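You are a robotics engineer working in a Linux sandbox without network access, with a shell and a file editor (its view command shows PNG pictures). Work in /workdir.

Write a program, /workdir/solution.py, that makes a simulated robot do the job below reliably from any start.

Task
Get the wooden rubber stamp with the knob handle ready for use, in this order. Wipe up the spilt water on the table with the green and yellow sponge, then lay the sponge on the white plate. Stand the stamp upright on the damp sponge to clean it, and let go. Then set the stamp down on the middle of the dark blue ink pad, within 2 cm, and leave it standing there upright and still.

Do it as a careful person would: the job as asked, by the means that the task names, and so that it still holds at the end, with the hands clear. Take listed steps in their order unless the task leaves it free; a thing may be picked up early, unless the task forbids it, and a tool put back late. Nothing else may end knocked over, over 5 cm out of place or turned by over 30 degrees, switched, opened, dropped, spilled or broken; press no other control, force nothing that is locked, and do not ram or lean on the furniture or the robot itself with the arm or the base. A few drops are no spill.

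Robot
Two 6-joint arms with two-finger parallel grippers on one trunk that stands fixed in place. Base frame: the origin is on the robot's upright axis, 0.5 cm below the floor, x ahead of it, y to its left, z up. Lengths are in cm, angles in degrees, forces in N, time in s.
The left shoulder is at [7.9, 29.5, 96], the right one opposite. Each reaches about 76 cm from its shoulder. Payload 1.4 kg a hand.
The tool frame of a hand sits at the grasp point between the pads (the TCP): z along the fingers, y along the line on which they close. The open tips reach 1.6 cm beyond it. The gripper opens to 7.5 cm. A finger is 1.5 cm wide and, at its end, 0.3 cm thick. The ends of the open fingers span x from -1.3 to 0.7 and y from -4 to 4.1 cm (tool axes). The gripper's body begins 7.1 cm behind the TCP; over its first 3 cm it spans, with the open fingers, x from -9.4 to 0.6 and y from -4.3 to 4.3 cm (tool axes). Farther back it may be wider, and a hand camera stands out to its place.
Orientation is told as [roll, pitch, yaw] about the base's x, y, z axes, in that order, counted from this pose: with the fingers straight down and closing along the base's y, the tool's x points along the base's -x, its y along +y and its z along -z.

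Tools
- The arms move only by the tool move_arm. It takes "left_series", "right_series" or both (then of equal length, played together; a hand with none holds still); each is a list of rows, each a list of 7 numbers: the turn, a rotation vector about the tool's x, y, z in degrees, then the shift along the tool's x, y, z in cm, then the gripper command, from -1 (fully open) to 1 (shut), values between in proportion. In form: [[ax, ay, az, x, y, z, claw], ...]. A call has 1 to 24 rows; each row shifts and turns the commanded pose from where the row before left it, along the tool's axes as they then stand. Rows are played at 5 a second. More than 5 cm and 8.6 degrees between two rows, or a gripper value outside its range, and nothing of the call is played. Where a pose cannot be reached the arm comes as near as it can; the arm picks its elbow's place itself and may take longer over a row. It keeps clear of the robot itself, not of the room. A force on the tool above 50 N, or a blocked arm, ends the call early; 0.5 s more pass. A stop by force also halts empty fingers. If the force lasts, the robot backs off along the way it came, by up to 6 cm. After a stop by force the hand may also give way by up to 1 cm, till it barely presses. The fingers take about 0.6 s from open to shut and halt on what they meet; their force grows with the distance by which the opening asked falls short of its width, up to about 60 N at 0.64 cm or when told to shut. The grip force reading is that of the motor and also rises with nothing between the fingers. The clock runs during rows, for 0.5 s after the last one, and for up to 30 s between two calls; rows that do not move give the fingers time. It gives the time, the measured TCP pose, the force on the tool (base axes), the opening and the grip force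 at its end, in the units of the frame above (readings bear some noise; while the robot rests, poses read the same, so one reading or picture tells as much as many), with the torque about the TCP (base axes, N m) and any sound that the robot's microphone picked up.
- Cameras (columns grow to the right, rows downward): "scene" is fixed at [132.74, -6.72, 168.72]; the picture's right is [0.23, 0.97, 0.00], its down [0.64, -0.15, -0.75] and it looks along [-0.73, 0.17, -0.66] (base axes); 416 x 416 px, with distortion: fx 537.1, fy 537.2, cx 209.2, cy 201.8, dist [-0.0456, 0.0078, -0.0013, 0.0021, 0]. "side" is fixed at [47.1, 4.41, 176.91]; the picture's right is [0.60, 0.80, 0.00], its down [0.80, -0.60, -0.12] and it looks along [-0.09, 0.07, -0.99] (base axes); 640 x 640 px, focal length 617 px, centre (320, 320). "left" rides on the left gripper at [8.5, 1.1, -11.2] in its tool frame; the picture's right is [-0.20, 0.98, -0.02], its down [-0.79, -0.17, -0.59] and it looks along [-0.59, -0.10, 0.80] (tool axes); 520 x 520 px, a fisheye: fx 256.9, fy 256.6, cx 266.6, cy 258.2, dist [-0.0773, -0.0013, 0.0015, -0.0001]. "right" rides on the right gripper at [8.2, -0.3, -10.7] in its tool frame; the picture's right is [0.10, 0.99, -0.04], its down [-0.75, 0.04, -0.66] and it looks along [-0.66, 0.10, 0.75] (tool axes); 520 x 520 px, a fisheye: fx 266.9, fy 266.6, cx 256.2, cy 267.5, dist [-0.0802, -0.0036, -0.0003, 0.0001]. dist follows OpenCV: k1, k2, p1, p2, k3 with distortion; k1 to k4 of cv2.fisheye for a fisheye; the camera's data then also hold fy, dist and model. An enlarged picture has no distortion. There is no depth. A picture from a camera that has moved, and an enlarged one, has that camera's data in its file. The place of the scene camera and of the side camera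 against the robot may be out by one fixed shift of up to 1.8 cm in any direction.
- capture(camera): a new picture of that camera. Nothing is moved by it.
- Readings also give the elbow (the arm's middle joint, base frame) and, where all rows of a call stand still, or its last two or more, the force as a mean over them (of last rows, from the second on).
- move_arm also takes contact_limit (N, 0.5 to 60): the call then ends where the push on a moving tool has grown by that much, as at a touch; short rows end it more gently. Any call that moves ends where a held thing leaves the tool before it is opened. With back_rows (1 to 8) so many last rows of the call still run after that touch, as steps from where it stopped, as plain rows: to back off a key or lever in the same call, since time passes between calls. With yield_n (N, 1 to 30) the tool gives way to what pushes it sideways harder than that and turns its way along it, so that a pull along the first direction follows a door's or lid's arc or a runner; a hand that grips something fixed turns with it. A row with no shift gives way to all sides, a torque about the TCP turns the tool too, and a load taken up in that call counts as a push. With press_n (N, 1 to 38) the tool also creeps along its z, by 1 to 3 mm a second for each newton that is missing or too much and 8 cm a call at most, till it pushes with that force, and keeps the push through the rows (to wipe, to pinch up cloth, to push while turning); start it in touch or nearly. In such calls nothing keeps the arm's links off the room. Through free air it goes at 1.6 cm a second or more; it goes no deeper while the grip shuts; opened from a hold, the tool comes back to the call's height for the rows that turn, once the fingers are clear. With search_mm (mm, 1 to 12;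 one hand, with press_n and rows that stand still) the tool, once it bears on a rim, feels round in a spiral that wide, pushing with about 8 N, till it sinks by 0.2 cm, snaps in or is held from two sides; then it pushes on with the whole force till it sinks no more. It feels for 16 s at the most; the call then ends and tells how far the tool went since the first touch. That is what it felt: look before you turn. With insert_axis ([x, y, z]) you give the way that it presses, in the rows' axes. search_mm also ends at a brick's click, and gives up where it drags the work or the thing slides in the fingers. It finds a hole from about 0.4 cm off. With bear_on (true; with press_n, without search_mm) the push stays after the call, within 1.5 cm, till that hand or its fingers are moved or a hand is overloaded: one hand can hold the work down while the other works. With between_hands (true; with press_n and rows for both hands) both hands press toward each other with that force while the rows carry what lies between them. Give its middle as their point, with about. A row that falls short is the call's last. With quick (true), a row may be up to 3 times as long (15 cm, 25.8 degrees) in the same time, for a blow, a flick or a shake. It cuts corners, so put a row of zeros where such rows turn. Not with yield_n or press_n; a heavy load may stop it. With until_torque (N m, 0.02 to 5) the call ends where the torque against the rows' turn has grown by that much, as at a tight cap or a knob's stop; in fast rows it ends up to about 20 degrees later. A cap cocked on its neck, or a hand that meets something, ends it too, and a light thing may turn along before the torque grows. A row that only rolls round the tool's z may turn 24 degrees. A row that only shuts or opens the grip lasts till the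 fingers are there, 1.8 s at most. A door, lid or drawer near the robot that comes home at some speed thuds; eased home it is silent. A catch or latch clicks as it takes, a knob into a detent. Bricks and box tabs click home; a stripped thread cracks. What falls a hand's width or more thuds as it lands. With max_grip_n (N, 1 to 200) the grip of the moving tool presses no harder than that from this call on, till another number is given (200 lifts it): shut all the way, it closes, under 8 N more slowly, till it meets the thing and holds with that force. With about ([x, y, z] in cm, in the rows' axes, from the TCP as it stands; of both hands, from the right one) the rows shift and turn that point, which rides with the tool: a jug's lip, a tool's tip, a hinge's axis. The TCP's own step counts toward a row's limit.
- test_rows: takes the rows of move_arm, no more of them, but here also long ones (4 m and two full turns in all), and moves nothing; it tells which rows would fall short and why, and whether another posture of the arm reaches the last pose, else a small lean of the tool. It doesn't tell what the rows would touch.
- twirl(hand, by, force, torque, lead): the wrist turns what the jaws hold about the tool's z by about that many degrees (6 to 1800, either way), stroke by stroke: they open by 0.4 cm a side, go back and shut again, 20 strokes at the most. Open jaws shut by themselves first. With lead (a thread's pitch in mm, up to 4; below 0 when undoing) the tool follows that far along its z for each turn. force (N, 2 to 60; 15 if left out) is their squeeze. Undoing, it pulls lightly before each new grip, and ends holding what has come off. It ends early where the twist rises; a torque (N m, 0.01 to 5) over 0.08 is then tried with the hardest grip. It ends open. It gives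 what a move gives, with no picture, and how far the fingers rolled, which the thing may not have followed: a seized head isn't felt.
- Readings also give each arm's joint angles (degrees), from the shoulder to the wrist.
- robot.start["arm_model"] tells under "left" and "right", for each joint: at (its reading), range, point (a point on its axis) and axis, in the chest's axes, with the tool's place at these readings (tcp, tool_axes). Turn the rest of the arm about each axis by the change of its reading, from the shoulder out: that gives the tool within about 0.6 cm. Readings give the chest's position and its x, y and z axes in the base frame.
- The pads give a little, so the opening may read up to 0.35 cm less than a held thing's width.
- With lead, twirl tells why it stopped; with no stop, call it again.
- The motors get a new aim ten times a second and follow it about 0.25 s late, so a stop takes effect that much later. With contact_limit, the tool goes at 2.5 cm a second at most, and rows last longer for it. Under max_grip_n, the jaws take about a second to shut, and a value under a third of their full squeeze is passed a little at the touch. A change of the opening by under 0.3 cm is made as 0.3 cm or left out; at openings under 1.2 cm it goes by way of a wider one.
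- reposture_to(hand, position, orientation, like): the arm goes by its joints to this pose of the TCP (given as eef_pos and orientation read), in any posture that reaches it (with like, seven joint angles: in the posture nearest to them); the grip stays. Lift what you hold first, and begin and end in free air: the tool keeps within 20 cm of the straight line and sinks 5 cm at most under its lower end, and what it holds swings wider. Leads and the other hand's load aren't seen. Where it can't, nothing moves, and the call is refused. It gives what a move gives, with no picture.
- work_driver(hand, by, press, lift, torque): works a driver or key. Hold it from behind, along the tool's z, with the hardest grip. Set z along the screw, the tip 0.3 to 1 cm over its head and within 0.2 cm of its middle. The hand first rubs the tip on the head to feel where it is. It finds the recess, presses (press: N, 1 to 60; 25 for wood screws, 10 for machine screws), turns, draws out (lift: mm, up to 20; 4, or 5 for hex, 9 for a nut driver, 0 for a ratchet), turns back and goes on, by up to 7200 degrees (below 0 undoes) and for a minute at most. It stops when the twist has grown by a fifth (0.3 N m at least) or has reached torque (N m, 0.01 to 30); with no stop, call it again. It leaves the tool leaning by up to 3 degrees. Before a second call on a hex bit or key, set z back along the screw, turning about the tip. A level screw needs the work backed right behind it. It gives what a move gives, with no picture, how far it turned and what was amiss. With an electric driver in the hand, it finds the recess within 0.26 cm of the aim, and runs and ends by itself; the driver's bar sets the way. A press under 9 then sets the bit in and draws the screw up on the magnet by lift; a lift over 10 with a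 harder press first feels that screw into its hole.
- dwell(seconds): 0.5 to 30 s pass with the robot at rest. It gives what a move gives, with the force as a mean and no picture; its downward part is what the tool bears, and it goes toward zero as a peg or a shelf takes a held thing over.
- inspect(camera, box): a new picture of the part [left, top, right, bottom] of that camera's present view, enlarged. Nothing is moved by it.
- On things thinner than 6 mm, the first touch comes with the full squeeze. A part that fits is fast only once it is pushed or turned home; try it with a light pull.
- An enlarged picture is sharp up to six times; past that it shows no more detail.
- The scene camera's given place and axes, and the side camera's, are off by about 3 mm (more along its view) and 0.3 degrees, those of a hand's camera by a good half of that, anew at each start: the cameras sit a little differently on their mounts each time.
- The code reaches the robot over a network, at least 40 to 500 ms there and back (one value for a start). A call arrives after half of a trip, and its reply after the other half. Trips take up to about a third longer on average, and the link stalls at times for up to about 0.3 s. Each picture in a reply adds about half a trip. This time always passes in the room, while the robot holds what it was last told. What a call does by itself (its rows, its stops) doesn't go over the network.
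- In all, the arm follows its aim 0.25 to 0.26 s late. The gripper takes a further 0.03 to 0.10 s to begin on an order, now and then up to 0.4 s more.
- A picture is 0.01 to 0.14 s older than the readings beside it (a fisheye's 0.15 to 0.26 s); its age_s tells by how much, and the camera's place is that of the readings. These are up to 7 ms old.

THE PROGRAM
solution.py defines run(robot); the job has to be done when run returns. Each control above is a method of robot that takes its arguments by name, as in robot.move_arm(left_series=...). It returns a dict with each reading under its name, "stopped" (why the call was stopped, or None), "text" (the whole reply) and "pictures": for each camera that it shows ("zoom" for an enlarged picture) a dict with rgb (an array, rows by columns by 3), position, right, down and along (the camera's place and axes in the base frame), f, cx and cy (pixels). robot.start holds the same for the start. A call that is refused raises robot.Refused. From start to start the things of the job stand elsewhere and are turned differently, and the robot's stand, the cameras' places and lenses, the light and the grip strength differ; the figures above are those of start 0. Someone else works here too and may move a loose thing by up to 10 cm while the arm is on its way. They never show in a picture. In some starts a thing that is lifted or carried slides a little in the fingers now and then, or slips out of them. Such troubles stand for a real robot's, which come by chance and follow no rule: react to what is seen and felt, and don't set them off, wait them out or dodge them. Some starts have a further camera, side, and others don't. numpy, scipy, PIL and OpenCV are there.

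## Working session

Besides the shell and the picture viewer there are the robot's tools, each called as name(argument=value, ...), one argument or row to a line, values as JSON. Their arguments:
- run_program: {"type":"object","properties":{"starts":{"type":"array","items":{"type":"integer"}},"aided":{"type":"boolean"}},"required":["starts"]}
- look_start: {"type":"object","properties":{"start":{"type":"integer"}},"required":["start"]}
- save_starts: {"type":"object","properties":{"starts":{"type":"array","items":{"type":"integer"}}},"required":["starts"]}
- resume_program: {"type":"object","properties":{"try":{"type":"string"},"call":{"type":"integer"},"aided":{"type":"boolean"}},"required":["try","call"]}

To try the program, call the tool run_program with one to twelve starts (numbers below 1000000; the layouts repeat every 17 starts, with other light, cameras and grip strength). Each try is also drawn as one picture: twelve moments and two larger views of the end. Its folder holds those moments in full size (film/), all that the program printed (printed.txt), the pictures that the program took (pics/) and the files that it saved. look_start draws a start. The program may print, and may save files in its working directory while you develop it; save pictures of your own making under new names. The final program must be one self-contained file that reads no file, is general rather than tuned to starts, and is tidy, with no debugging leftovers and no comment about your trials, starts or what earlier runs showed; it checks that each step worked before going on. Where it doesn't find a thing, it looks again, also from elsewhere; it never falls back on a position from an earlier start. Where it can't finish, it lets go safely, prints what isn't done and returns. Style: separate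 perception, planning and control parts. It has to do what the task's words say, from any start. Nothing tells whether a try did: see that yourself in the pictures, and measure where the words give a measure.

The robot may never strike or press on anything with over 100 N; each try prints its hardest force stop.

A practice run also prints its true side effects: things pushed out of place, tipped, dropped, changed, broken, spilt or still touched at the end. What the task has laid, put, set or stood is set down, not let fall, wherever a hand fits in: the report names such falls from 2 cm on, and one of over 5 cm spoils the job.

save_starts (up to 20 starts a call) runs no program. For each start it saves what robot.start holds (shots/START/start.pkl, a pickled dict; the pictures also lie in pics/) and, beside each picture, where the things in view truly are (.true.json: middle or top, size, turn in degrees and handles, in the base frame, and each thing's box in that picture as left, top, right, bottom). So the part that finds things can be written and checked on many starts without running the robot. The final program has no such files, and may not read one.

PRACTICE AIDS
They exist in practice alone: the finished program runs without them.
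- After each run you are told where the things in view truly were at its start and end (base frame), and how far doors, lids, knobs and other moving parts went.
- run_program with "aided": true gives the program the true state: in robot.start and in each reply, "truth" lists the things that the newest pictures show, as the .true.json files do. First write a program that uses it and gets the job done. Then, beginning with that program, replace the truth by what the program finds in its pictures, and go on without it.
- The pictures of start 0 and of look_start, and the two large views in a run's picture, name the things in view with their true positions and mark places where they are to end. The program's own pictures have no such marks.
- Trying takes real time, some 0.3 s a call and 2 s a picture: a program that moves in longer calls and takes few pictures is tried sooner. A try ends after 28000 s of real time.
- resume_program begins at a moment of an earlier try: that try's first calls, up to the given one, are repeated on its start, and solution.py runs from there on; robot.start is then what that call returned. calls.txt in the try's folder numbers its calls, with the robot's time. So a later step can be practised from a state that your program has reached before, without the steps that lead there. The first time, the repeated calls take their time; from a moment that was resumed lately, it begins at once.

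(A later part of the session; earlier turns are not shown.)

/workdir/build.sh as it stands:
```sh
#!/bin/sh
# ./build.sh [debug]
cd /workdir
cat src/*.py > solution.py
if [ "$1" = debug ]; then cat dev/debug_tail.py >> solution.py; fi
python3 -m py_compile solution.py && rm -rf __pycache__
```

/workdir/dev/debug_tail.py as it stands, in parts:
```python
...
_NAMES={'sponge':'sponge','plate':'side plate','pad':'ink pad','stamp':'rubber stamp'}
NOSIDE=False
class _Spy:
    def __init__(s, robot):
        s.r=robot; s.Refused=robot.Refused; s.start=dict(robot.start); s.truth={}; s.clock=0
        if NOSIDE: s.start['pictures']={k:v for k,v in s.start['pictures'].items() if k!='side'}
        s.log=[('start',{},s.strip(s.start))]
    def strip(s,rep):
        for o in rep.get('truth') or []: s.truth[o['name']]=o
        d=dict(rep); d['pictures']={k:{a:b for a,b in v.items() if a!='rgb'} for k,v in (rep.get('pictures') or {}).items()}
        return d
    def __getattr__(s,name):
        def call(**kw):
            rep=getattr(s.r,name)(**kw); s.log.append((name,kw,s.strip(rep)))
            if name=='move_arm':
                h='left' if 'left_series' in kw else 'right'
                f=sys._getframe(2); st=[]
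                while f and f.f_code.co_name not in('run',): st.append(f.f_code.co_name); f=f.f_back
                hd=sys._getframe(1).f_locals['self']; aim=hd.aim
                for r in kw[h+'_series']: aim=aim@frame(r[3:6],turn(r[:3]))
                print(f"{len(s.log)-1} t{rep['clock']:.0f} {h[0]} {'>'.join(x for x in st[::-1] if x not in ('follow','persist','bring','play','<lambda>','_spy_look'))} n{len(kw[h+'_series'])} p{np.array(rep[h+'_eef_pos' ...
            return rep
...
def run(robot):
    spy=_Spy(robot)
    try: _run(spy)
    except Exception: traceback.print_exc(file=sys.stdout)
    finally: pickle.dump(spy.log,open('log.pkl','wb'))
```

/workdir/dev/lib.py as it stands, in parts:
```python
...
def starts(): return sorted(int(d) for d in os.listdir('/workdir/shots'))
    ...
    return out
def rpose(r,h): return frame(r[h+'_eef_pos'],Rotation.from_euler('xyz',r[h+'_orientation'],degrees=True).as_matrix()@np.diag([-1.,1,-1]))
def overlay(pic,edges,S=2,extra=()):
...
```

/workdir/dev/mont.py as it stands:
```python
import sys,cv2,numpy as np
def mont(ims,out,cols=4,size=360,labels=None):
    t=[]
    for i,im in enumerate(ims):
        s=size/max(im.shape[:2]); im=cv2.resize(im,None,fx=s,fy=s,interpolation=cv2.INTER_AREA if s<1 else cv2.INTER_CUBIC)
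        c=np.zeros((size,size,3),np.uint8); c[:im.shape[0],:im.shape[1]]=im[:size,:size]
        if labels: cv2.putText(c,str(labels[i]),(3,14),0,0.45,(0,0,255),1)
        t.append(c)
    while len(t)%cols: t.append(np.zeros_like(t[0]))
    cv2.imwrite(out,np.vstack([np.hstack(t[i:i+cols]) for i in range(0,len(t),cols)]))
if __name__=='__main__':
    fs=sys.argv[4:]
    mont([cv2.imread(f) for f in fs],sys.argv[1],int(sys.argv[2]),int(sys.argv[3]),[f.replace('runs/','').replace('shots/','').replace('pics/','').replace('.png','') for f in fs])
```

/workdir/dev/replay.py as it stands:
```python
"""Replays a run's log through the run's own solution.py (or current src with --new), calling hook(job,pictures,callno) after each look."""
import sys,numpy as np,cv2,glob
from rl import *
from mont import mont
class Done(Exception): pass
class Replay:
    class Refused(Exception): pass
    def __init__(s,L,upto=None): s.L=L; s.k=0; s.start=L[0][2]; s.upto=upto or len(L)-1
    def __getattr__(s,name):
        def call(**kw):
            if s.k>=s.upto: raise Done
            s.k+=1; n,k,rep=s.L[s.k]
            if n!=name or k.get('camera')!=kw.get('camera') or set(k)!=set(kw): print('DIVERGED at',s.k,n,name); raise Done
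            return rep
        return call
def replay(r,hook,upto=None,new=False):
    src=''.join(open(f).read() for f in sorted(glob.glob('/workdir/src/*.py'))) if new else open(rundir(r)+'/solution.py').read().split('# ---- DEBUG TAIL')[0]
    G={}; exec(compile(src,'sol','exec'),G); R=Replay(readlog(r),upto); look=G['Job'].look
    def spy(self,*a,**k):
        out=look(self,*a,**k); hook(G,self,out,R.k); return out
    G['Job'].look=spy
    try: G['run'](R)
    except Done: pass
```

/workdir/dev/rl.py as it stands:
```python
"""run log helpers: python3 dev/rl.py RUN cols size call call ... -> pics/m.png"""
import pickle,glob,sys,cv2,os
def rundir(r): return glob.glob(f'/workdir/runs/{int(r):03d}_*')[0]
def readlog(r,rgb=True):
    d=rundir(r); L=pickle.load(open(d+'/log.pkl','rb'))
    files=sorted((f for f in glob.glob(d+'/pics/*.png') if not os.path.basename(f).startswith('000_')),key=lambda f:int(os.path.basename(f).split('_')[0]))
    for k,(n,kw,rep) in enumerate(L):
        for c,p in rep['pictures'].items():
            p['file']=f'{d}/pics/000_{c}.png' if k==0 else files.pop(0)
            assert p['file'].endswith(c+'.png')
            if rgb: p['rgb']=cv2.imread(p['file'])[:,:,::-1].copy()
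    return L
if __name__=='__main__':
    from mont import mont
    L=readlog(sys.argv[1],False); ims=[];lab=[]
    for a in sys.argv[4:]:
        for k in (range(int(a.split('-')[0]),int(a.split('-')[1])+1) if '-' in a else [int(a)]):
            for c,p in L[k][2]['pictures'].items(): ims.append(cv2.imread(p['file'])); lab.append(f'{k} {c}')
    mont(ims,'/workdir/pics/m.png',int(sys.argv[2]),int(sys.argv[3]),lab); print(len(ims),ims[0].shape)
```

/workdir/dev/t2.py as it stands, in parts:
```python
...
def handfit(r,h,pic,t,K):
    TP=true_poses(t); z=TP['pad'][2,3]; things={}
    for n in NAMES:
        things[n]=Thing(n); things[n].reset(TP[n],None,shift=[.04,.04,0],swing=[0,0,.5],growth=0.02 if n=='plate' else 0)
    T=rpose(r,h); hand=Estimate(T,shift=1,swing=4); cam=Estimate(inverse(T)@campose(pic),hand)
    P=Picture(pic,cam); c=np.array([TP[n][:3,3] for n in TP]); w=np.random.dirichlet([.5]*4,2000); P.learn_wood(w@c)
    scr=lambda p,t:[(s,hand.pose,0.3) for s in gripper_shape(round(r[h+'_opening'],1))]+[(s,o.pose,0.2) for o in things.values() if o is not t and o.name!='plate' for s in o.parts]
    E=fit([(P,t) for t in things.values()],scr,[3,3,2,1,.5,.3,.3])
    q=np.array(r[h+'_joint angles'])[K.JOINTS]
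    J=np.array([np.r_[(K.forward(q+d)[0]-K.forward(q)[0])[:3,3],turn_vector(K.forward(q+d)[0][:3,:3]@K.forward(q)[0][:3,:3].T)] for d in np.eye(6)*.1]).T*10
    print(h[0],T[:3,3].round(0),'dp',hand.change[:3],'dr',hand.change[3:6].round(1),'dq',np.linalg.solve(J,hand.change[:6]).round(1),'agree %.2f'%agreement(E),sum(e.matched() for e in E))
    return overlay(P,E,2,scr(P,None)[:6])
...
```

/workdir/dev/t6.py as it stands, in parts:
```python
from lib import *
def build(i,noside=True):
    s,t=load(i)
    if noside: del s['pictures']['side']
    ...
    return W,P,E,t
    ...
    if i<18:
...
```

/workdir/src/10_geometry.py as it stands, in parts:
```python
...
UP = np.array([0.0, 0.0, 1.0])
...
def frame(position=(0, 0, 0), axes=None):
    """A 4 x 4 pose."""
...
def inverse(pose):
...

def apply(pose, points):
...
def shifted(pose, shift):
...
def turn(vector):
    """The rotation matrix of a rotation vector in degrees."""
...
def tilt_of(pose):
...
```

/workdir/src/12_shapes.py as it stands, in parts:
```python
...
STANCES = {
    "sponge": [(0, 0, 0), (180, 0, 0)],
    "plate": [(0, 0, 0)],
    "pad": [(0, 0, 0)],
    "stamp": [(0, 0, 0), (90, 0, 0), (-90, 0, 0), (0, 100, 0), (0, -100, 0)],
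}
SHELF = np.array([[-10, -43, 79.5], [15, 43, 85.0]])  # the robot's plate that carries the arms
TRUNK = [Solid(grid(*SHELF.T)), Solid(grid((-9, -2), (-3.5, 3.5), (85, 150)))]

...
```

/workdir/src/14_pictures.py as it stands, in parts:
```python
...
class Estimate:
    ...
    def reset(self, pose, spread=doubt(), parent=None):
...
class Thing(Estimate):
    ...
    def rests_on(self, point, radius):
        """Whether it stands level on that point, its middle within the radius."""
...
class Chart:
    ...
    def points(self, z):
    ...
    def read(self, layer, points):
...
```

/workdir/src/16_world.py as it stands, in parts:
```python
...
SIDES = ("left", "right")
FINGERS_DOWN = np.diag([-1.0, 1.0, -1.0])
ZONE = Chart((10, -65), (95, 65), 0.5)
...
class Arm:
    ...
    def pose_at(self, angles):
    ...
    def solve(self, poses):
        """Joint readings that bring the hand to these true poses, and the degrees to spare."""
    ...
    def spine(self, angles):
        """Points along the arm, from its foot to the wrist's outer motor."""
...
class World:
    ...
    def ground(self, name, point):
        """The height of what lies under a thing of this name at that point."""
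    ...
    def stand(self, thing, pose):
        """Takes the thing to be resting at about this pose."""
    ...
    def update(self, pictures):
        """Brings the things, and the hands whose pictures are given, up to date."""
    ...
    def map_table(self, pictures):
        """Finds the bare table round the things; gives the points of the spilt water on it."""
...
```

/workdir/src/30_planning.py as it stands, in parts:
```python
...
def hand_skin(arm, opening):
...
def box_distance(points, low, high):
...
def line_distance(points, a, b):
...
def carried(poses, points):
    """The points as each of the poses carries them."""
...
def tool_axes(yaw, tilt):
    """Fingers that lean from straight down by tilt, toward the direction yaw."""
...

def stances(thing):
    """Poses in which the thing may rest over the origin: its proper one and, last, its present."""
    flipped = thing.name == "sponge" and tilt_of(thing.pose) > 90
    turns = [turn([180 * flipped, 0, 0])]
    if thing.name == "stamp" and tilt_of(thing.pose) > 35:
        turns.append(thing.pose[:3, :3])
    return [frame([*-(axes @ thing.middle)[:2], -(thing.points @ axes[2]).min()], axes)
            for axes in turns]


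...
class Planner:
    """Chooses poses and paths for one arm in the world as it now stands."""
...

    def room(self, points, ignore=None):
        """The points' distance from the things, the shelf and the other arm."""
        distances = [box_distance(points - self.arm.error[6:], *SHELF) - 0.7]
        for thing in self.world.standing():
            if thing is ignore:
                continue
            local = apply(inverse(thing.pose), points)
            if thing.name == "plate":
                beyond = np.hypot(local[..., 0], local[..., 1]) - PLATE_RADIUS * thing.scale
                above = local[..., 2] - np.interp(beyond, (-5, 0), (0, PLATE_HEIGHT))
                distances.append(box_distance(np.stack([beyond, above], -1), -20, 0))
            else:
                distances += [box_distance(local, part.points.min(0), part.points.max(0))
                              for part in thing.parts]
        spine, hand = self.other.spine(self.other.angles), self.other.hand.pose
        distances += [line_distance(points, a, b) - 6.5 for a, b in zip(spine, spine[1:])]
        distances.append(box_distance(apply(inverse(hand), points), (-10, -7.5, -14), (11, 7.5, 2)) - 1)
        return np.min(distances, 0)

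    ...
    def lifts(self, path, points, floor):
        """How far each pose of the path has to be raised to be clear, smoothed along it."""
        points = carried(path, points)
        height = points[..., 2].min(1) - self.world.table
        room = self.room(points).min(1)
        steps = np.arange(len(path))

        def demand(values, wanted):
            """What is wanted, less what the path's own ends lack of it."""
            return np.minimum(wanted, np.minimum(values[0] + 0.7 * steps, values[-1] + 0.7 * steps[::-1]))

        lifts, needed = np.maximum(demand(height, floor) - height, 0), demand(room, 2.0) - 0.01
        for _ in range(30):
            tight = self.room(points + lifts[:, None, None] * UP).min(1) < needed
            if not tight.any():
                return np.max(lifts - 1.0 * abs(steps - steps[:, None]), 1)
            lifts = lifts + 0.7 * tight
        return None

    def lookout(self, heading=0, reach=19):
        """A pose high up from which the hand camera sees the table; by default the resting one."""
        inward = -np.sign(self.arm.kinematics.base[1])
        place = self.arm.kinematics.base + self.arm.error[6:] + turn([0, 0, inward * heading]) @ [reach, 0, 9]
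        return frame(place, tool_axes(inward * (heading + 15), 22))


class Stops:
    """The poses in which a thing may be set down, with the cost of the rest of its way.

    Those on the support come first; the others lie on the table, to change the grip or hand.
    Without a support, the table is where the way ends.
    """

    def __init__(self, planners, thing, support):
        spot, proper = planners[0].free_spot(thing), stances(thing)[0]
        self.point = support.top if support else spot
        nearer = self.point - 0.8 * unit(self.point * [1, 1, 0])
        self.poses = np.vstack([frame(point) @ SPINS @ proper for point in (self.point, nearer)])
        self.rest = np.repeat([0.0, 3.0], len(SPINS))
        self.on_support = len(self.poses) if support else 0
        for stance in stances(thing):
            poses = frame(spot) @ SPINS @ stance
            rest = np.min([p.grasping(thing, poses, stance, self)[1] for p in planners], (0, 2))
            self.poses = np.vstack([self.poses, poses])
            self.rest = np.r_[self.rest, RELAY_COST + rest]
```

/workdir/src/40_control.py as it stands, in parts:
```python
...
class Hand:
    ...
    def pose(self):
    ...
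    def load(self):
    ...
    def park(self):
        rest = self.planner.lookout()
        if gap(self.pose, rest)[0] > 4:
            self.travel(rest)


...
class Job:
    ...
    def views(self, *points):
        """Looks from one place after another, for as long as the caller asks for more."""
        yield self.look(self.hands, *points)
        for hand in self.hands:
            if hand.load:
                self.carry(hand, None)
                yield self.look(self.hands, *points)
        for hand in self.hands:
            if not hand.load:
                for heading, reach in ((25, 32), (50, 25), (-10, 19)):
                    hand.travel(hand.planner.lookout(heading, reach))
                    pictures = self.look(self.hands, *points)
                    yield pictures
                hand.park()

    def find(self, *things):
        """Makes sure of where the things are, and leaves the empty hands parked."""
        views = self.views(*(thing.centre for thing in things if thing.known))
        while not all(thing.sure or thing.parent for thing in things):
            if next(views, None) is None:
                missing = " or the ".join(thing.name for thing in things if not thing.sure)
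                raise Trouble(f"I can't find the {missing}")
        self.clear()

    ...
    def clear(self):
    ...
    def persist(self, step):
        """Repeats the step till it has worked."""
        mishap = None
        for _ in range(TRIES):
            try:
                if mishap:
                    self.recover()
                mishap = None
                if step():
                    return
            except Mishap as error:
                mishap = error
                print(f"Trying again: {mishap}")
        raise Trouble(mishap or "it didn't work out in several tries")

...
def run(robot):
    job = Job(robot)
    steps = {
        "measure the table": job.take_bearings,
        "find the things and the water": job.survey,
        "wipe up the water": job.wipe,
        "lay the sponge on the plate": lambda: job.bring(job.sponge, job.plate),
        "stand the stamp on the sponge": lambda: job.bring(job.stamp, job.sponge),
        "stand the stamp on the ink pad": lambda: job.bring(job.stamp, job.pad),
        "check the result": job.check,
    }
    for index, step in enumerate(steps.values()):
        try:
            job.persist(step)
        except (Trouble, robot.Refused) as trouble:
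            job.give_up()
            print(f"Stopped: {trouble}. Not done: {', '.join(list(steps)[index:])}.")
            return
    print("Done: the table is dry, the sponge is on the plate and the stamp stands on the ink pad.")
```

```bash
cd /workdir && sed -i 's/views = self.views(\*(thing.centre for thing in things if thing.known))/views = self.views(*(thing.centre for thing in things if not thing.sure))/' src/40_control.py
cd dev && cat > sim.py <<'E'
"""python3 sim.py MODE SEED [starts]; MODE plain|move|slip"""
from t6 import *
import lib, io, contextlib, traceback
class Fake:
    class Refused(Exception): pass
    def __init__(s,start,mode,rng): s.start=start; s.mode=mode; s.rng=rng; s.ev=[]; s.calls=0; s.rows=0; s.minroom=9; s.top=0
    def attach(s,job):
        s.job=job; W=s.W=job.world; s.aim={h:a.read_pose for h,a in W.arms.items()}; s.open={h:7.5 for h in SIDES}; s.T={n:t.pose for n,t in W.things.items()}; s.held={h:None for h in SIDES}
        s.travels=0; s.when=s.rng.integers(1,8); s.slipcount=s.rng.integers(10,200)
    def dwell(s,seconds): pass
    def true(s,h):
        a=s.W.arms[h]; q,sp=a.kinematics.solve(s.aim[h][None],0); return a.pose_at(q[0]),q[0],sp[0]
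    def move_arm(s,**kw):
        (k,rows),=kw.items(); h=k.split('_')[0]; assert 0<len(rows)<=24; s.calls+=1; W=s.W; stopped=None
        hand=[x for x in s.job.hands if x.arm.side==h][0]
        for r in rows:
            assert np.linalg.norm(r[:3])<8.6 and np.linalg.norm(r[3:6])<5 and -1<=r[6]<=1,r
            s.rows+=1; s.aim[h]=s.aim[h]@frame(r[3:6],turn(r[:3])); P,q,sp=s.true(h); w=(1-r[6])*3.75
            if sp<-1.5: s.ev.append(f'LIMIT{sp:.0f}')
            if not s.held[h]:
                for n,wd,pt in (('sponge',6.4,1.6),('stamp',3,6)):
                    if w<wd<=s.open[h] and np.linalg.norm(apply(s.T[n],UP*pt)-P[:3,3])<2: s.held[h]=(n,inverse(P)@s.T[n],wd); s.ev.append(f'{h[0]}+{n[:3]}{180-tilt_of(P):.0f}')
            s.open[h]=w; s.block=0
            if s.held[h]:
                n,L,wd=s.held[h]; t=W.things[n]; T=P@L; low=apply(T,t.points)[:,2].min(); g=W.ground(n,apply(T,t.middle)); s.block=max(g-low,0); s.T[n]=shifted(T,s.block*UP); s.top=max(s.top,low-g)
                if n=='stamp': s.open[h]=max(w,2.8)
                s.slipcount-=1
                if w>wd:
                    s.held[h]=None; s.ev.append(f'-{180-tilt_of(P):.0f}@{g-W.table:.1f}'+(f'FALL{low-g:.1f}' if low-g>.5 else ''))
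                elif s.mode=='slip' and s.slipcount<0 and low-g>1.5 and g==W.table and hand.planner.room(apply(T,t.middle)*[1,1,0]+UP*g,t)>5:
                    s.slipcount=1e9; s.held[h]=None; ax=turn([0,0,s.rng.uniform(0,360)])@turn(STANCES[n][s.rng.integers(len(STANCES[n]))]); s.open[h]=w
                    s.T[n]=frame([*(apply(T,t.middle)-ax@t.middle)[:2],g-(t.points@ax[2]).min()],ax); s.ev.append(f'slip{tilt_of(s.T[n]):.0f}{s.T[n][:2,3].round()}'); stopped='left the tool'; break
            rm=hand.planner.room(apply(P,hand_skin(hand.arm,s.open[h]))[lib_body(hand,s.open[h])]).min(); s.minroom=min(s.minroom,rm)
        rep={'stopped':stopped}
        for x in SIDES:
            A=shifted(s.aim[x],s.block*UP*(x==h)); q=W.arms[x].kinematics.solve(A[None],0)[0][0]
            rep.update({x+'_eef_pos':A[:3,3],x+'_orientation':Rotation.from_matrix(A[:3,:3]@FINGERS_DOWN).as_euler('xyz',degrees=True),x+'_joint angles':np.insert(q,2,0),x+'_opening':s.open[x],x+'_finger_force':5.0*bool(s.held[x])})
        return rep
    def disturb(s,name):
        W=s.W; t=W.things[name]; p=s.job.planners[0]; rad=np.linalg.norm(t.points[:,:2],axis=1).max()
        if t.lowest>W.table+.3 or (name=='plate' and W.things['sponge'].rests_on(t.top,4)): return
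        for _ in range(200):
            d=turn([0,0,s.rng.uniform(0,360)])@[s.rng.uniform(6,10),0,0]; c=t.place+d
            if p.room(c,t)>rad+1 and ZONE.read(W.clutter,c)>rad and np.linalg.norm(s.job.puddle-c,axis=1).min()>rad: s.T[name]=shifted(s.T[name],d); s.ev.append(f'move {name}{c[:2].round()}'); return
def lib_body(hand,o): return hand_skin(hand.arm,o)[:,2]<-3
def one(i,mode,seed):
    W,P,E,t=build(i,False); water=W.map_table(list(P.values())); R=Fake(load(i)[0],mode,np.random.default_rng(seed*1000+i))
    class J(lib.__dict__.setdefault('Job0',lib.Job)):
        def __init__(s,robot):
            W0=lib.World; lib.World=lambda st:W; super().__init__(robot); lib.World=W0; R.attach(s)
        def take_bearings(s): return True
        def survey(s):
            s.clear(); s.puddle=s.water=water
            if mode=='move':
                for n in W.things: R.disturb(n); s.look([])
            return True
        def table_is_dry(s): return True
        def look(s,hands,*p):
            for n,t in W.things.items():
                if t.parent: t.reset(inverse(t.parent.pose)@R.T[n],parent=t.parent)
                else: W.stand(t,R.T[n])
                t.sure=True
            return [1]
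    lib.Job=J; t0=time.time(); out=io.StringIO()
    with contextlib.redirect_stdout(out): lib.run(R)
    o=out.getvalue().replace('Trying again: ','').strip().split('\n'); o[-1]='ok' if o[-1].startswith('Done') else o[-1].split('Not done')[0].upper()
    print(i,' '.join(dict.fromkeys(R.ev) if len(R.ev)>20 else R.ev),f'| room {R.minroom:.1f} top {R.top:.0f} calls {R.calls} cpu {time.time()-t0:.0f} |','; '.join(dict.fromkeys(o)),flush=True)
if __name__=='__main__':
    for i in ([int(a) for a in sys.argv[3:]] or range(17)): one(i,sys.argv[1],int(sys.argv[2]))
E
export OMP_NUM_THREADS=1; (timeout 560 python3 sim.py plain 0 > /tmp/a.txt 2>&1 & timeout 560 python3 sim.py slip 0 > /tmp/b.txt 2>&1; wait); cat /tmp/a.txt /tmp/b.txt
```

```text
0 l+spo10 -10@0.0 l+spo45 -45@0.6 l+sta50 -50@3.8 l+sta50 -50@1.4 | room 0.6 top 7 calls 74 cpu 8 | ok
1 r+spo35 -35@0.6 | room 1.9 top 4 calls 27 cpu 5 | STOPPED: THE RIGHT HAND HAS NO CLEAR PATH. 
2 r+spo28 -28@0.6 l+sta20 -20@0.0 r+sta30 -30@3.8 l+sta65 -65@1.4 | room 1.3 top 6 calls 76 cpu 9 | ok
3 r+spo28 -28@0.6 l+sta60 -60@3.8 l+sta60 -60@1.4 | room 1.4 top 6 calls 61 cpu 7 | ok
4 l+spo0 -0@0.0 | room 2.7 top 3 calls 26 cpu 4 | the sponge can't be set down as it is held; STOPPED: THE SPONGE CAN'T BE SET DOWN AS IT IS HELD. 
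5 r+spo35 -35@0.6 l+sta60 -60@3.8 l+sta60 -60@1.4 | room 1.7 top 6 calls 60 cpu 7 | ok
6 l+spo0 -0@0.0 | room 2.5 top 3 calls 26 cpu 4 | the sponge can't be set down as it is held; STOPPED: THE SPONGE CAN'T BE SET DOWN AS IT IS HELD. 
7 r+spo35 -35@0.6 r+sta10 -10@3.8 l+sta50 -50@1.4 | room 1.3 top 6 calls 61 cpu 8 | ok
8 r+spo28 -28@0.6 l+sta45 -45@3.8 r+sta45 -45@1.4 | room 1.3 top 6 calls 59 cpu 7 | ok
9 r+spo28 -28@0.6 r+sta60 -60@3.8 r+sta65 -65@1.4 | room 1.4 top 6 calls 62 cpu 8 | ok
10 r+spo35 -35@0.6 r+sta38 -38@3.8 l+sta55 -55@1.4 | room 1.2 top 6 calls 61 cpu 8 | ok
11 l+spo0 -0@0.0 | room 2.0 top 3 calls 26 cpu 4 | the sponge can't be set down as it is held; STOPPED: THE SPONGE CAN'T BE SET DOWN AS IT IS HELD. 
12 r+spo35 -35@0.6 l+sta55 -55@3.8 l+sta55 -55@1.4 | room 1.7 top 6 calls 61 cpu 7 | ok
13 r+spo40 -40@0.6 r+sta60 -60@3.8 r+sta50 -50@1.4 | room 1.2 top 6 calls 60 cpu 7 | ok
14 r+spo35 -35@0.6 r+sta38 -38@3.8 l+sta55 -55@1.4 | room 1.2 top 6 calls 59 cpu 7 | ok
15 l+spo28 -28@0.6 r+sta55 -55@3.8 r+sta10 -10@1.4 | room 0.2 top 6 calls 60 cpu 7 | ok
16 r+spo35 -35@0.6 l+sta38 -38@3.8 l+sta45 -45@1.4 | room 1.5 top 6 calls 58 cpu 7 | ok
0 l+spo10 -10@0.0 l+spo45 slip0[38.  1.] l+spo45 -45@0.6 l+sta50 -50@3.8 l+sta50 -50@1.4 | room 0.6 top 6 calls 84 cpu 9 | left the tool; ok
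1 r+spo35 -35@0.6 | room 1.9 top 4 calls 27 cpu 5 | STOPPED: THE RIGHT HAND HAS NO CLEAR PATH. 
2 r+spo28 slip0[35. 18.] | room -2.4 top 3 calls 20 cpu 4 | left the tool; STOPPED: THE RIGHT HAND HAS NO CLEAR PATH. 
3 r+spo28 slip0[30. 13.] r+spo28 -28@0.6 l+sta60 -60@3.8 l+sta60 -60@1.4 | room 0.9 top 6 calls 72 cpu 9 | left the tool; ok
4 l+spo0 -0@0.0 | room 2.7 top 3 calls 26 cpu 4 | the sponge can't be set down as it is held; STOPPED: THE SPONGE CAN'T BE SET DOWN AS IT IS HELD. 
5 r+spo35 -35@0.6 l+sta60 -60@3.8 l+sta60 slip90[54. -1.] r+sta45 -45@0.0 l+sta45 -45@1.4 | room 1.4 top 6 calls 89 cpu 12 | left the tool; ok
6 l+spo0 -0@0.0 | room 2.5 top 3 calls 26 cpu 4 | the sponge can't be set down as it is held; STOPPED: THE SPONGE CAN'T BE SET DOWN AS IT IS HELD. 
7 r+spo35 -35@0.6 r+sta10 slip90[27.  7.] l+sta25 -65@3.8 l+sta50 -50@1.4 | room 1.2 top 6 calls 72 cpu 10 | left the tool; ok
8 r+spo28 slip0[34. 17.] l+spo35 -35@0.6 l+sta45 -45@3.8 r+sta45 -45@1.4 | room -0.7 top 8 calls 77 cpu 9 | left the tool; ok
9 r+spo28 -28@0.6 r+sta60 slip0[53.  0.] r+sta30 -30@3.8 r+sta65 -65@1.4 | room 1.0 top 6 calls 73 cpu 9 | left the tool; ok
10 r+spo35 -35@0.6 r+sta38 -38@3.8 l+sta55 slip100[52. -3.] r+sta35 -35@0.0 l+sta45 -55@1.4 | room 0.7 top 6 calls 89 cpu 12 | left the tool; ok
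11 l+spo0 slip180[22. 24.] l+spo0 -0@0.0 | room 2.0 top 3 calls 43 cpu 6 | left the tool; the sponge can't be set down as it is held; STOPPED: THE SPONGE CAN'T BE SET DOWN AS IT IS HELD. 
12 r+spo35 slip0[33. 21.] | room -3.8 top 3 calls 20 cpu 4 | left the tool; STOPPED: THE RIGHT HAND HAS NO CLEAR PATH. 
13 r+spo40 -40@0.6 r+sta60 -60@3.8 r+sta50 -50@1.4 | room 1.2 top 6 calls 60 cpu 7 | ok
14 r+spo35 -35@0.6 r+sta38 -38@3.8 l+sta55 slip0[53. -3.] l+sta30 -30@1.4 | room 1.0 top 6 calls 70 cpu 8 | left the tool; ok
15 l+spo28 -28@0.6 r+sta55 slip90[74. -7.] r+sta45 -45@3.8 r+sta10 -10@1.4 | room 0.2 top 6 calls 70 cpu 8 | left the tool; ok
16 r+spo35 -35@0.6 l+sta38 slip100[55. 23.] l+sta45 -55@0.0 r+sta20 -20@3.8 l+sta45 -45@1.4 | room 1.0 top 6 calls 85 cpu 10 | left the tool; ok
```

```bash
cd /workdir/dev && cat > t11.py <<'E'
from t6 import *
W,P,E,t=build(1,False); a=W.arms['left']; K=a.kinematics; print(K.base,K.limits.T,K.links)
for tilt in (0,22,45):
    print('tilt',tilt)
    for z in (0,5,9,14,20,26):
        print(z,[int(a.solve([frame(K.base+a.error[6:]+[r,0,z],tool_axes(-15,tilt))])[1][0]) for r in (8,11,14,17,19,22,25)])
p=Planner(W,a); q=a.solve([p.lookout()])[0][0]; print(q); print(a.spine(q)); pts=apply(p.lookout(),p.open_hand); print(pts.min(0),pts.max(0))
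E
python3 t11.py; python3 mont.py ../pics/m.png 3 560 ../runs/007_start3/pics/{058_side,056_scene,013_side}.png ../shots/{11,6,1}/pics/000_side.png
```

```text
[ 6.   30.   91.92] [[-148.  -88.    2.  -88.    2. -118.]
 [ 173.  118.  175.   88.  178.  118.]] [ 2.   +4.09j  2.42+26.29j 25.22 +0.71j  0.02 -7.4j ]
tilt 0
0 [16, 21, 24, 26, 27, 27, 27]
5 [5, 9, 12, 14, 15, 15, 15]
9 [-2, 0, 3, 5, 6, 6, 6]
14 [-12, -9, -7, -5, -5, -4, -5]
20 [-24, -22, -20, -20, -19, -20, -22]
26 [-39, -38, -38, -39, -40, -49, -46]
tilt 22
0 [17, 25, 30, 33, 35, 39, 44]
5 [9, 16, 22, 26, 29, 32, 35]
9 [3, 9, 14, 18, 21, 24, 26]
14 [-3, 0, 5, 8, 10, 13, 15]
20 [-14, -10, -6, -3, -2, 0, 1]
26 [-27, -23, -20, -18, -17, -16, -17]
tilt 45
0 [-16, 14, 18, 19, 19, 21, 24]
5 [-25, 13, 24, 30, 31, 33, 35]
9 [-31, 9, 22, 31, 35, 41, 45]
14 [-40, 2, 15, 23, 27, 32, 36]
20 [-50, -6, 6, 13, 16, 21, 25]
26 [-62, -16, -3, 2, 5, 9, 12]
[ -1.84 -27.84 118.3   66.93  84.04 -16.1 ]
[[  5.43  30.32  86.57]
 [  7.43  30.39  95.66]
 [ -4.91  29.98 119.  ]
 [ 19.69  30.8  124.54]
 [ 22.35  30.89 117.63]
 [ 27.95  31.08 119.8 ]]
[10.86 21.52 98.87] [ 33.02  37.93 122.89]
```

View /workdir/pics/m.png

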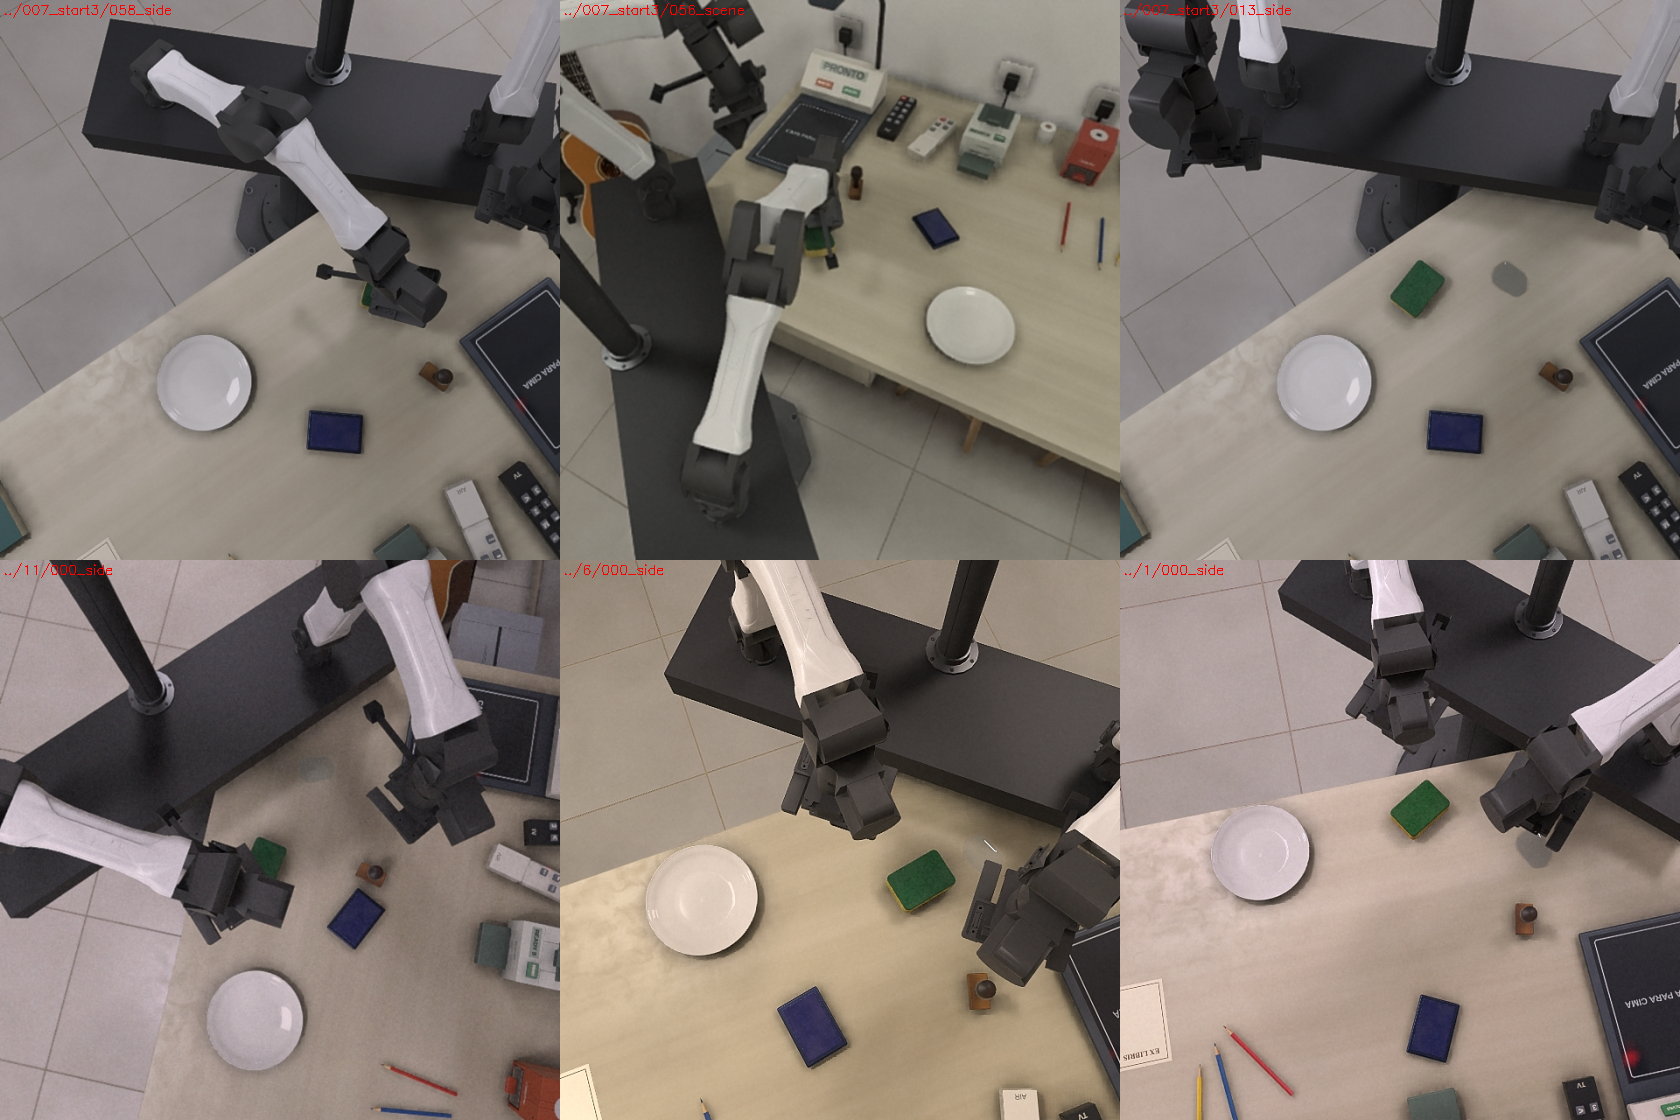

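```bash
cd /workdir && python3 - <<'E'
p='src/30_planning.py'; s=open(p).read()
a=s.index("        spine, hand = self.other.spine"); b=s.index("        return np.min(distances, 0)")
s=s[:a]+'''        angles = self.other.solve([lookout(self.other)])[0][0] if parked else self.other.angles
        spine, local = self.other.spine(angles), apply(inverse(self.other.pose_at(angles)), points)
        distances += [line_distance(points, a, b) - 6 for a, b in zip(spine, spine[1:])]
        distances += [box_distance(local, *box) - 1 for box in HAND_BOXES]
'''+s[b:]
s=s.replace('''def room(self, points, ignore=None):
        """The points' distance from the things, the shelf and the other arm."""''','''def room(self, points, ignore=None, parked=True):
        """The points' distance from the things, the shelf and the other arm, parked or as it is."""''')
s=s.replace("room = self.room(points).min(1)","room = self.room(points, parked=False).min(1)").replace("self.room(points + lifts[:, None, None] * UP).min(1)","self.room(points + lifts[:, None, None] * UP, parked=False).min(1)")
a=s.index("    def lookout("); b=s.index("class Stops")
s=s[:a].rstrip()+"\n\n\n"+s[b:]
s=s.replace("def stances(thing):",'''def lookout(arm, heading=-10, reach=15):
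    """A pose high up from which the hand camera sees the table; by default the parking pose."""
    base = arm.kinematics.base + arm.error[6:]
    inward = -np.sign(base[1])
    return frame(base + turn([0, 0, inward * heading]) @ [reach, 0, 8],
                 tool_axes(inward * (heading + 25), 22))


def stances(thing):''')
open(p,'w').write(s)
p='src/12_shapes.py'; s=open(p).read()
s=s.replace("TRUNK = [","HAND_BOXES = [((-1.5, -4.5, -4), (1, 4.5, 1.6)), ((-9.6, -7.3, -11), (1, 7.3, -3.5)),\n              ((0, -2, -14), (11, 2, -9.5))]  # fingers, body and camera, in the tool frame\nTRUNK = [")
open(p,'w').write(s)
p='src/40_control.py'; s=open(p).read()
s=s.replace("self.planner.lookout()","lookout(self.arm)").replace("hand.planner.lookout(heading","lookout(hand.arm, heading")
open(p,'w').write(s)
E
cd dev; cat > t12.py <<'E'
import sim, lib, sys, numpy as np
r0=lib.Planner.route; l0=lib.Planner.lifts
def route(s,goal,load=None):
    try: return r0(s,goal,load)
    except lib.Trouble:
        def lifts(s,path,points,floor):
            o=l0(s,path,points,floor); p=path.copy()
            if o is not None: p[:,2,3]+=o
            print('room',s.room(lib.carried(path,points),parked=False).min(1).round(1),'\n lifts',o,'\n spare',s.arm.solve(p)[1].round(),file=sys.stderr); return o
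        print(s.arm.hand.pose,goal,s.arm.angles,file=sys.stderr)
        lib.Planner.lifts=lifts
        try: r0(s,goal,load)
        finally: sys.exit()
lib.Planner.route=route
sim.one(int(sys.argv[3]),sys.argv[1],int(sys.argv[2]))
E
python3 t12.py plain 0 1 2>&1 | head -24
```

```text
1 r+spo28 -28@0.6 r+sta55 -55@3.8 l+sta65 -65@1.4 | room 1.5 top 6 calls 63 cpu 7 | ok
```

```bash
cd /workdir/dev; export OMP_NUM_THREADS=1; ( (python3 sim.py plain 0; python3 sim.py move 0) > /tmp/a.txt 2>&1 & (python3 sim.py slip 0; python3 sim.py slip 1) > /tmp/b.txt 2>&1; wait); cat /tmp/a.txt; grep -E 'STOPPED|room -|room 0.[0-4]|LIMIT|FALL|Error' /tmp/b.txt
```

```text
0 l+spo10 -10@0.0 l+spo45 -45@0.6 l+sta50 -50@3.8 l+sta50 -50@1.4 | room 0.6 top 7 calls 74 cpu 8 | ok
1 r+spo28 -28@0.6 r+sta55 -55@3.8 l+sta65 -65@1.4 | room 1.5 top 6 calls 63 cpu 7 | ok
2 r+spo28 -28@0.6 l+sta20 -20@0.0 r+sta30 -30@3.8 l+sta65 -65@1.4 | room 1.3 top 6 calls 76 cpu 9 | ok
3 r+spo28 -28@0.6 l+sta60 -60@3.8 l+sta60 -60@1.4 | room 1.4 top 6 calls 63 cpu 8 | ok
4 l+spo0 -0@0.0 r+spo28 -28@0.6 l+sta20 -20@0.0 r+sta30 -30@3.8 r+sta60 -60@1.4 | room 1.2 top 6 calls 91 cpu 10 | ok
5 r+spo35 -35@0.6 l+sta60 -60@3.8 l+sta60 -60@1.4 | room 1.7 top 6 calls 62 cpu 7 | ok
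6 l+spo0 -0@0.0 r+spo10 -10@0.6 r+sta50 -50@3.8 r+sta45 -45@1.4 | room 1.4 top 7 calls 76 cpu 9 | ok
7 r+spo35 -35@0.6 r+sta10 -10@3.8 l+sta50 -50@1.4 | room 1.3 top 6 calls 62 cpu 8 | ok
8 r+spo20 -20@0.6 l+sta45 -45@3.8 r+sta45 -45@1.4 | room 1.3 top 6 calls 59 cpu 8 | ok
9 r+spo28 -28@0.6 r+sta60 -60@3.8 r+sta65 -65@1.4 | room 1.4 top 6 calls 63 cpu 8 | ok
10 r+spo28 -28@0.6 r+sta38 -38@3.8 l+sta55 -55@1.4 | room 1.2 top 6 calls 62 cpu 8 | ok
11 l+spo0 -0@0.0 r+spo20 -20@0.6 r+sta38 -38@3.8 r+sta38 -38@1.4 | room 1.1 top 6 calls 74 cpu 10 | ok
12 r+spo35 -35@0.6 l+sta55 -55@3.8 l+sta55 -55@1.4 | room 1.7 top 6 calls 63 cpu 8 | ok
13 r+spo40 -40@0.6 r+sta60 -60@3.8 r+sta50 -50@1.4 | room 1.2 top 6 calls 60 cpu 8 | ok
14 r+spo35 -35@0.6 r+sta38 -38@3.8 l+sta55 -55@1.4 | room 1.2 top 6 calls 60 cpu 8 | ok
15 l+spo28 -28@0.6 r+sta55 -55@3.8 r+sta10 -10@1.4 | room 0.2 top 6 calls 60 cpu 8 | ok
16 r+spo28 -28@0.6 l+sta38 -38@3.8 l+sta45 -45@1.4 | room 1.5 top 6 calls 58 cpu 7 | ok
0 move plate[65. 10.] move pad[66. 29.] move sponge[48. -8.] move stamp[54. 17.] l+spo40 -40@0.6 l+sta45 -45@3.8 l+sta45 -45@1.4 | room 1.2 top 6 calls 59 cpu 8 | ok
1 move plate[ 63. -21.] move pad[73. 21.] move sponge[26.  5.] move stamp[34. 31.] l+spo0 -0@0.0 r+spo35 -35@0.6 r+sta55 -55@3.8 r+sta38 -38@0.0 l+sta60 -60@1.4 | room 1.2 top 6 calls 94 cpu 11 | ok
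2 move plate[ 56. -10.] move pad[78. 16.] move sponge[28. -4.] move stamp[62. 24.] r+spo28 -28@0.6 l+sta50 -50@3.8 | room 1.6 top 5 calls 43 cpu 10 | no hand can bring the stamp to the pad; STOPPED: NO HAND CAN BRING THE STAMP TO THE PAD. 
3 move plate[58. -5.] move pad[55. 14.] move sponge[42.  8.] move stamp[55. 33.] l+spo40 -40@0.6 l+sta45 -45@3.8 l+sta45 -45@1.4 | room 1.4 top 6 calls 60 cpu 8 | ok
4 move plate[ 51. -15.] move pad[75.  8.] move sponge[37. 14.] move stamp[48. 33.] l+spo0 -0@0.0 r+spo10 -10@0.6 l+sta50 -50@3.8 | room 1.5 top 6 calls 60 cpu 12 | no hand can bring the stamp to the pad; STOPPED: NO HAND CAN BRING THE STAMP TO THE PAD. 
5 move plate[ 61. -21.] move pad[63. 20.] move sponge[40.  3.] move stamp[56. 34.] r+spo35 -35@0.6 l+sta20 -20@0.0 r+sta30 -30@3.8 r+sta38 -38@0.0 l+sta38 -38@1.4 | room 1.3 top 6 calls 92 cpu 11 | ok
6 move plate[ 52. -29.] move pad[70. -2.] move sponge[35.  1.] move stamp[49. 30.] l+spo0 -0@0.0 r+spo10 -10@0.6 l+sta20 -20@0.0 r+sta20 -20@3.8 r+sta65 -65@1.4 | room 1.0 top 6 calls 90 cpu 11 | ok
7 move plate[ 53. -26.] move pad[52. 24.] move sponge[ 35. -12.] move stamp[33.  1.] r+spo28 -28@0.6 r+sta20 -20@3.8 r+sta20 -20@0.0 l+sta10 -10@1.4 | room 1.0 top 5 calls 76 cpu 10 | ok
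8 move plate[ 54. -16.] move pad[50. 10.] move sponge[27.  4.] move stamp[43. 24.] r+spo20 -20@0.6 r+sta55 -55@3.8 r+sta38 -38@1.4 | room 1.2 top 6 calls 61 cpu 7 | ok
9 move plate[ 56. -12.] move pad[71.  5.] move sponge[37.  5.] move stamp[53. 26.] r+spo28 -28@0.6 l+sta55 -55@3.8 l+sta65 -65@1.4 | room 1.7 top 6 calls 62 cpu 7 | ok
10 move plate[ 51. -10.] move pad[62. 23.] move sponge[45.  4.] move stamp[37. 26.] r+spo35 -35@0.6 l+sta45 -45@3.8 l+sta45 -45@1.4 | room 1.4 top 6 calls 60 cpu 8 | ok
11 move plate[ 47. -19.] move pad[58.  9.] move sponge[38. -4.] move stamp[53. 22.] l+spo10 -10@0.0 r+spo10 -10@0.6 l+sta50 -50@3.8 l+sta50 -50@1.4 | room 0.4 top 6 calls 77 cpu 9 | ok
12 move plate[ 64. -15.] move pad[59. 36.] move sponge[34. 13.] move stamp[46. 23.] r+spo40 -40@0.6 r+sta55 -55@3.8 r+sta45 -45@0.0 l+sta30 -30@1.4 | room 1.0 top 6 calls 78 cpu 9 | ok
13 move plate[ 72. -18.] move pad[66.  6.] move sponge[49.  3.] move stamp[61. 22.] r+spo45 -45@0.6 l+sta30 -30@0.0 r+sta50 -50@3.8 r+sta60 -60@1.4 | room 1.3 top 6 calls 77 cpu 9 | ok
14 move plate[ 57. -24.] move pad[62. 19.] move sponge[42. -9.] move stamp[43.  6.] r+spo35 -35@0.6 r+sta30 -30@3.8 r+sta30 -30@0.0 l+sta30 -30@1.4 | room 1.0 top 6 calls 75 cpu 9 | ok
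15 move plate[ 26. -13.] move pad[ 56. -14.] move sponge[51. 16.] move stamp[ 76. -10.] l+spo28 -28@0.6 | room 1.5 top 4 calls 27 cpu 9 | no hand can bring the stamp to the sponge; STOPPED: NO HAND CAN BRING THE STAMP TO THE SPONGE. 
16 move plate[45. -8.] move pad[72. 18.] move sponge[46.  7.] move stamp[55. 31.] r+spo28 -28@0.6 l+sta30 -30@3.8 l+sta55 -55@1.4 | room 1.1 top 6 calls 60 cpu 7 | ok
15 l+spo28 -28@0.6 r+sta55 slip90[74. -7.] r+sta45 -45@3.8 r+sta10 -10@1.4 | room 0.2 top 6 calls 70 cpu 10 | left the tool; ok
15 l+spo28 slip0[60. 27.] l+spo28 -28@0.6 r+sta55 -55@3.8 r+sta10 -10@1.4 | room 0.2 top 6 calls 77 cpu 9 | left the tool; ok
```

```bash
cd /workdir && python3 - <<'E'
p='/workdir/dev/debug_tail.py'; s=open(p).read()
s=s.replace("NOSIDE=False\n","").replace("        if NOSIDE:","        NOSIDE=int(robot.start['pictures']['scene']['rgb'].sum())%2; print('NOSIDE',NOSIDE)\n        if NOSIDE:")
s=s.replace("finally: pickle.dump(spy.log,open('log.pkl','wb'))","finally: pickle.dump(spy.log,open('log.pkl','wb')); print(' '*2400+'.')")
open(p,'w').write(s)
E
./build.sh debug
```

```text
(no output)
```

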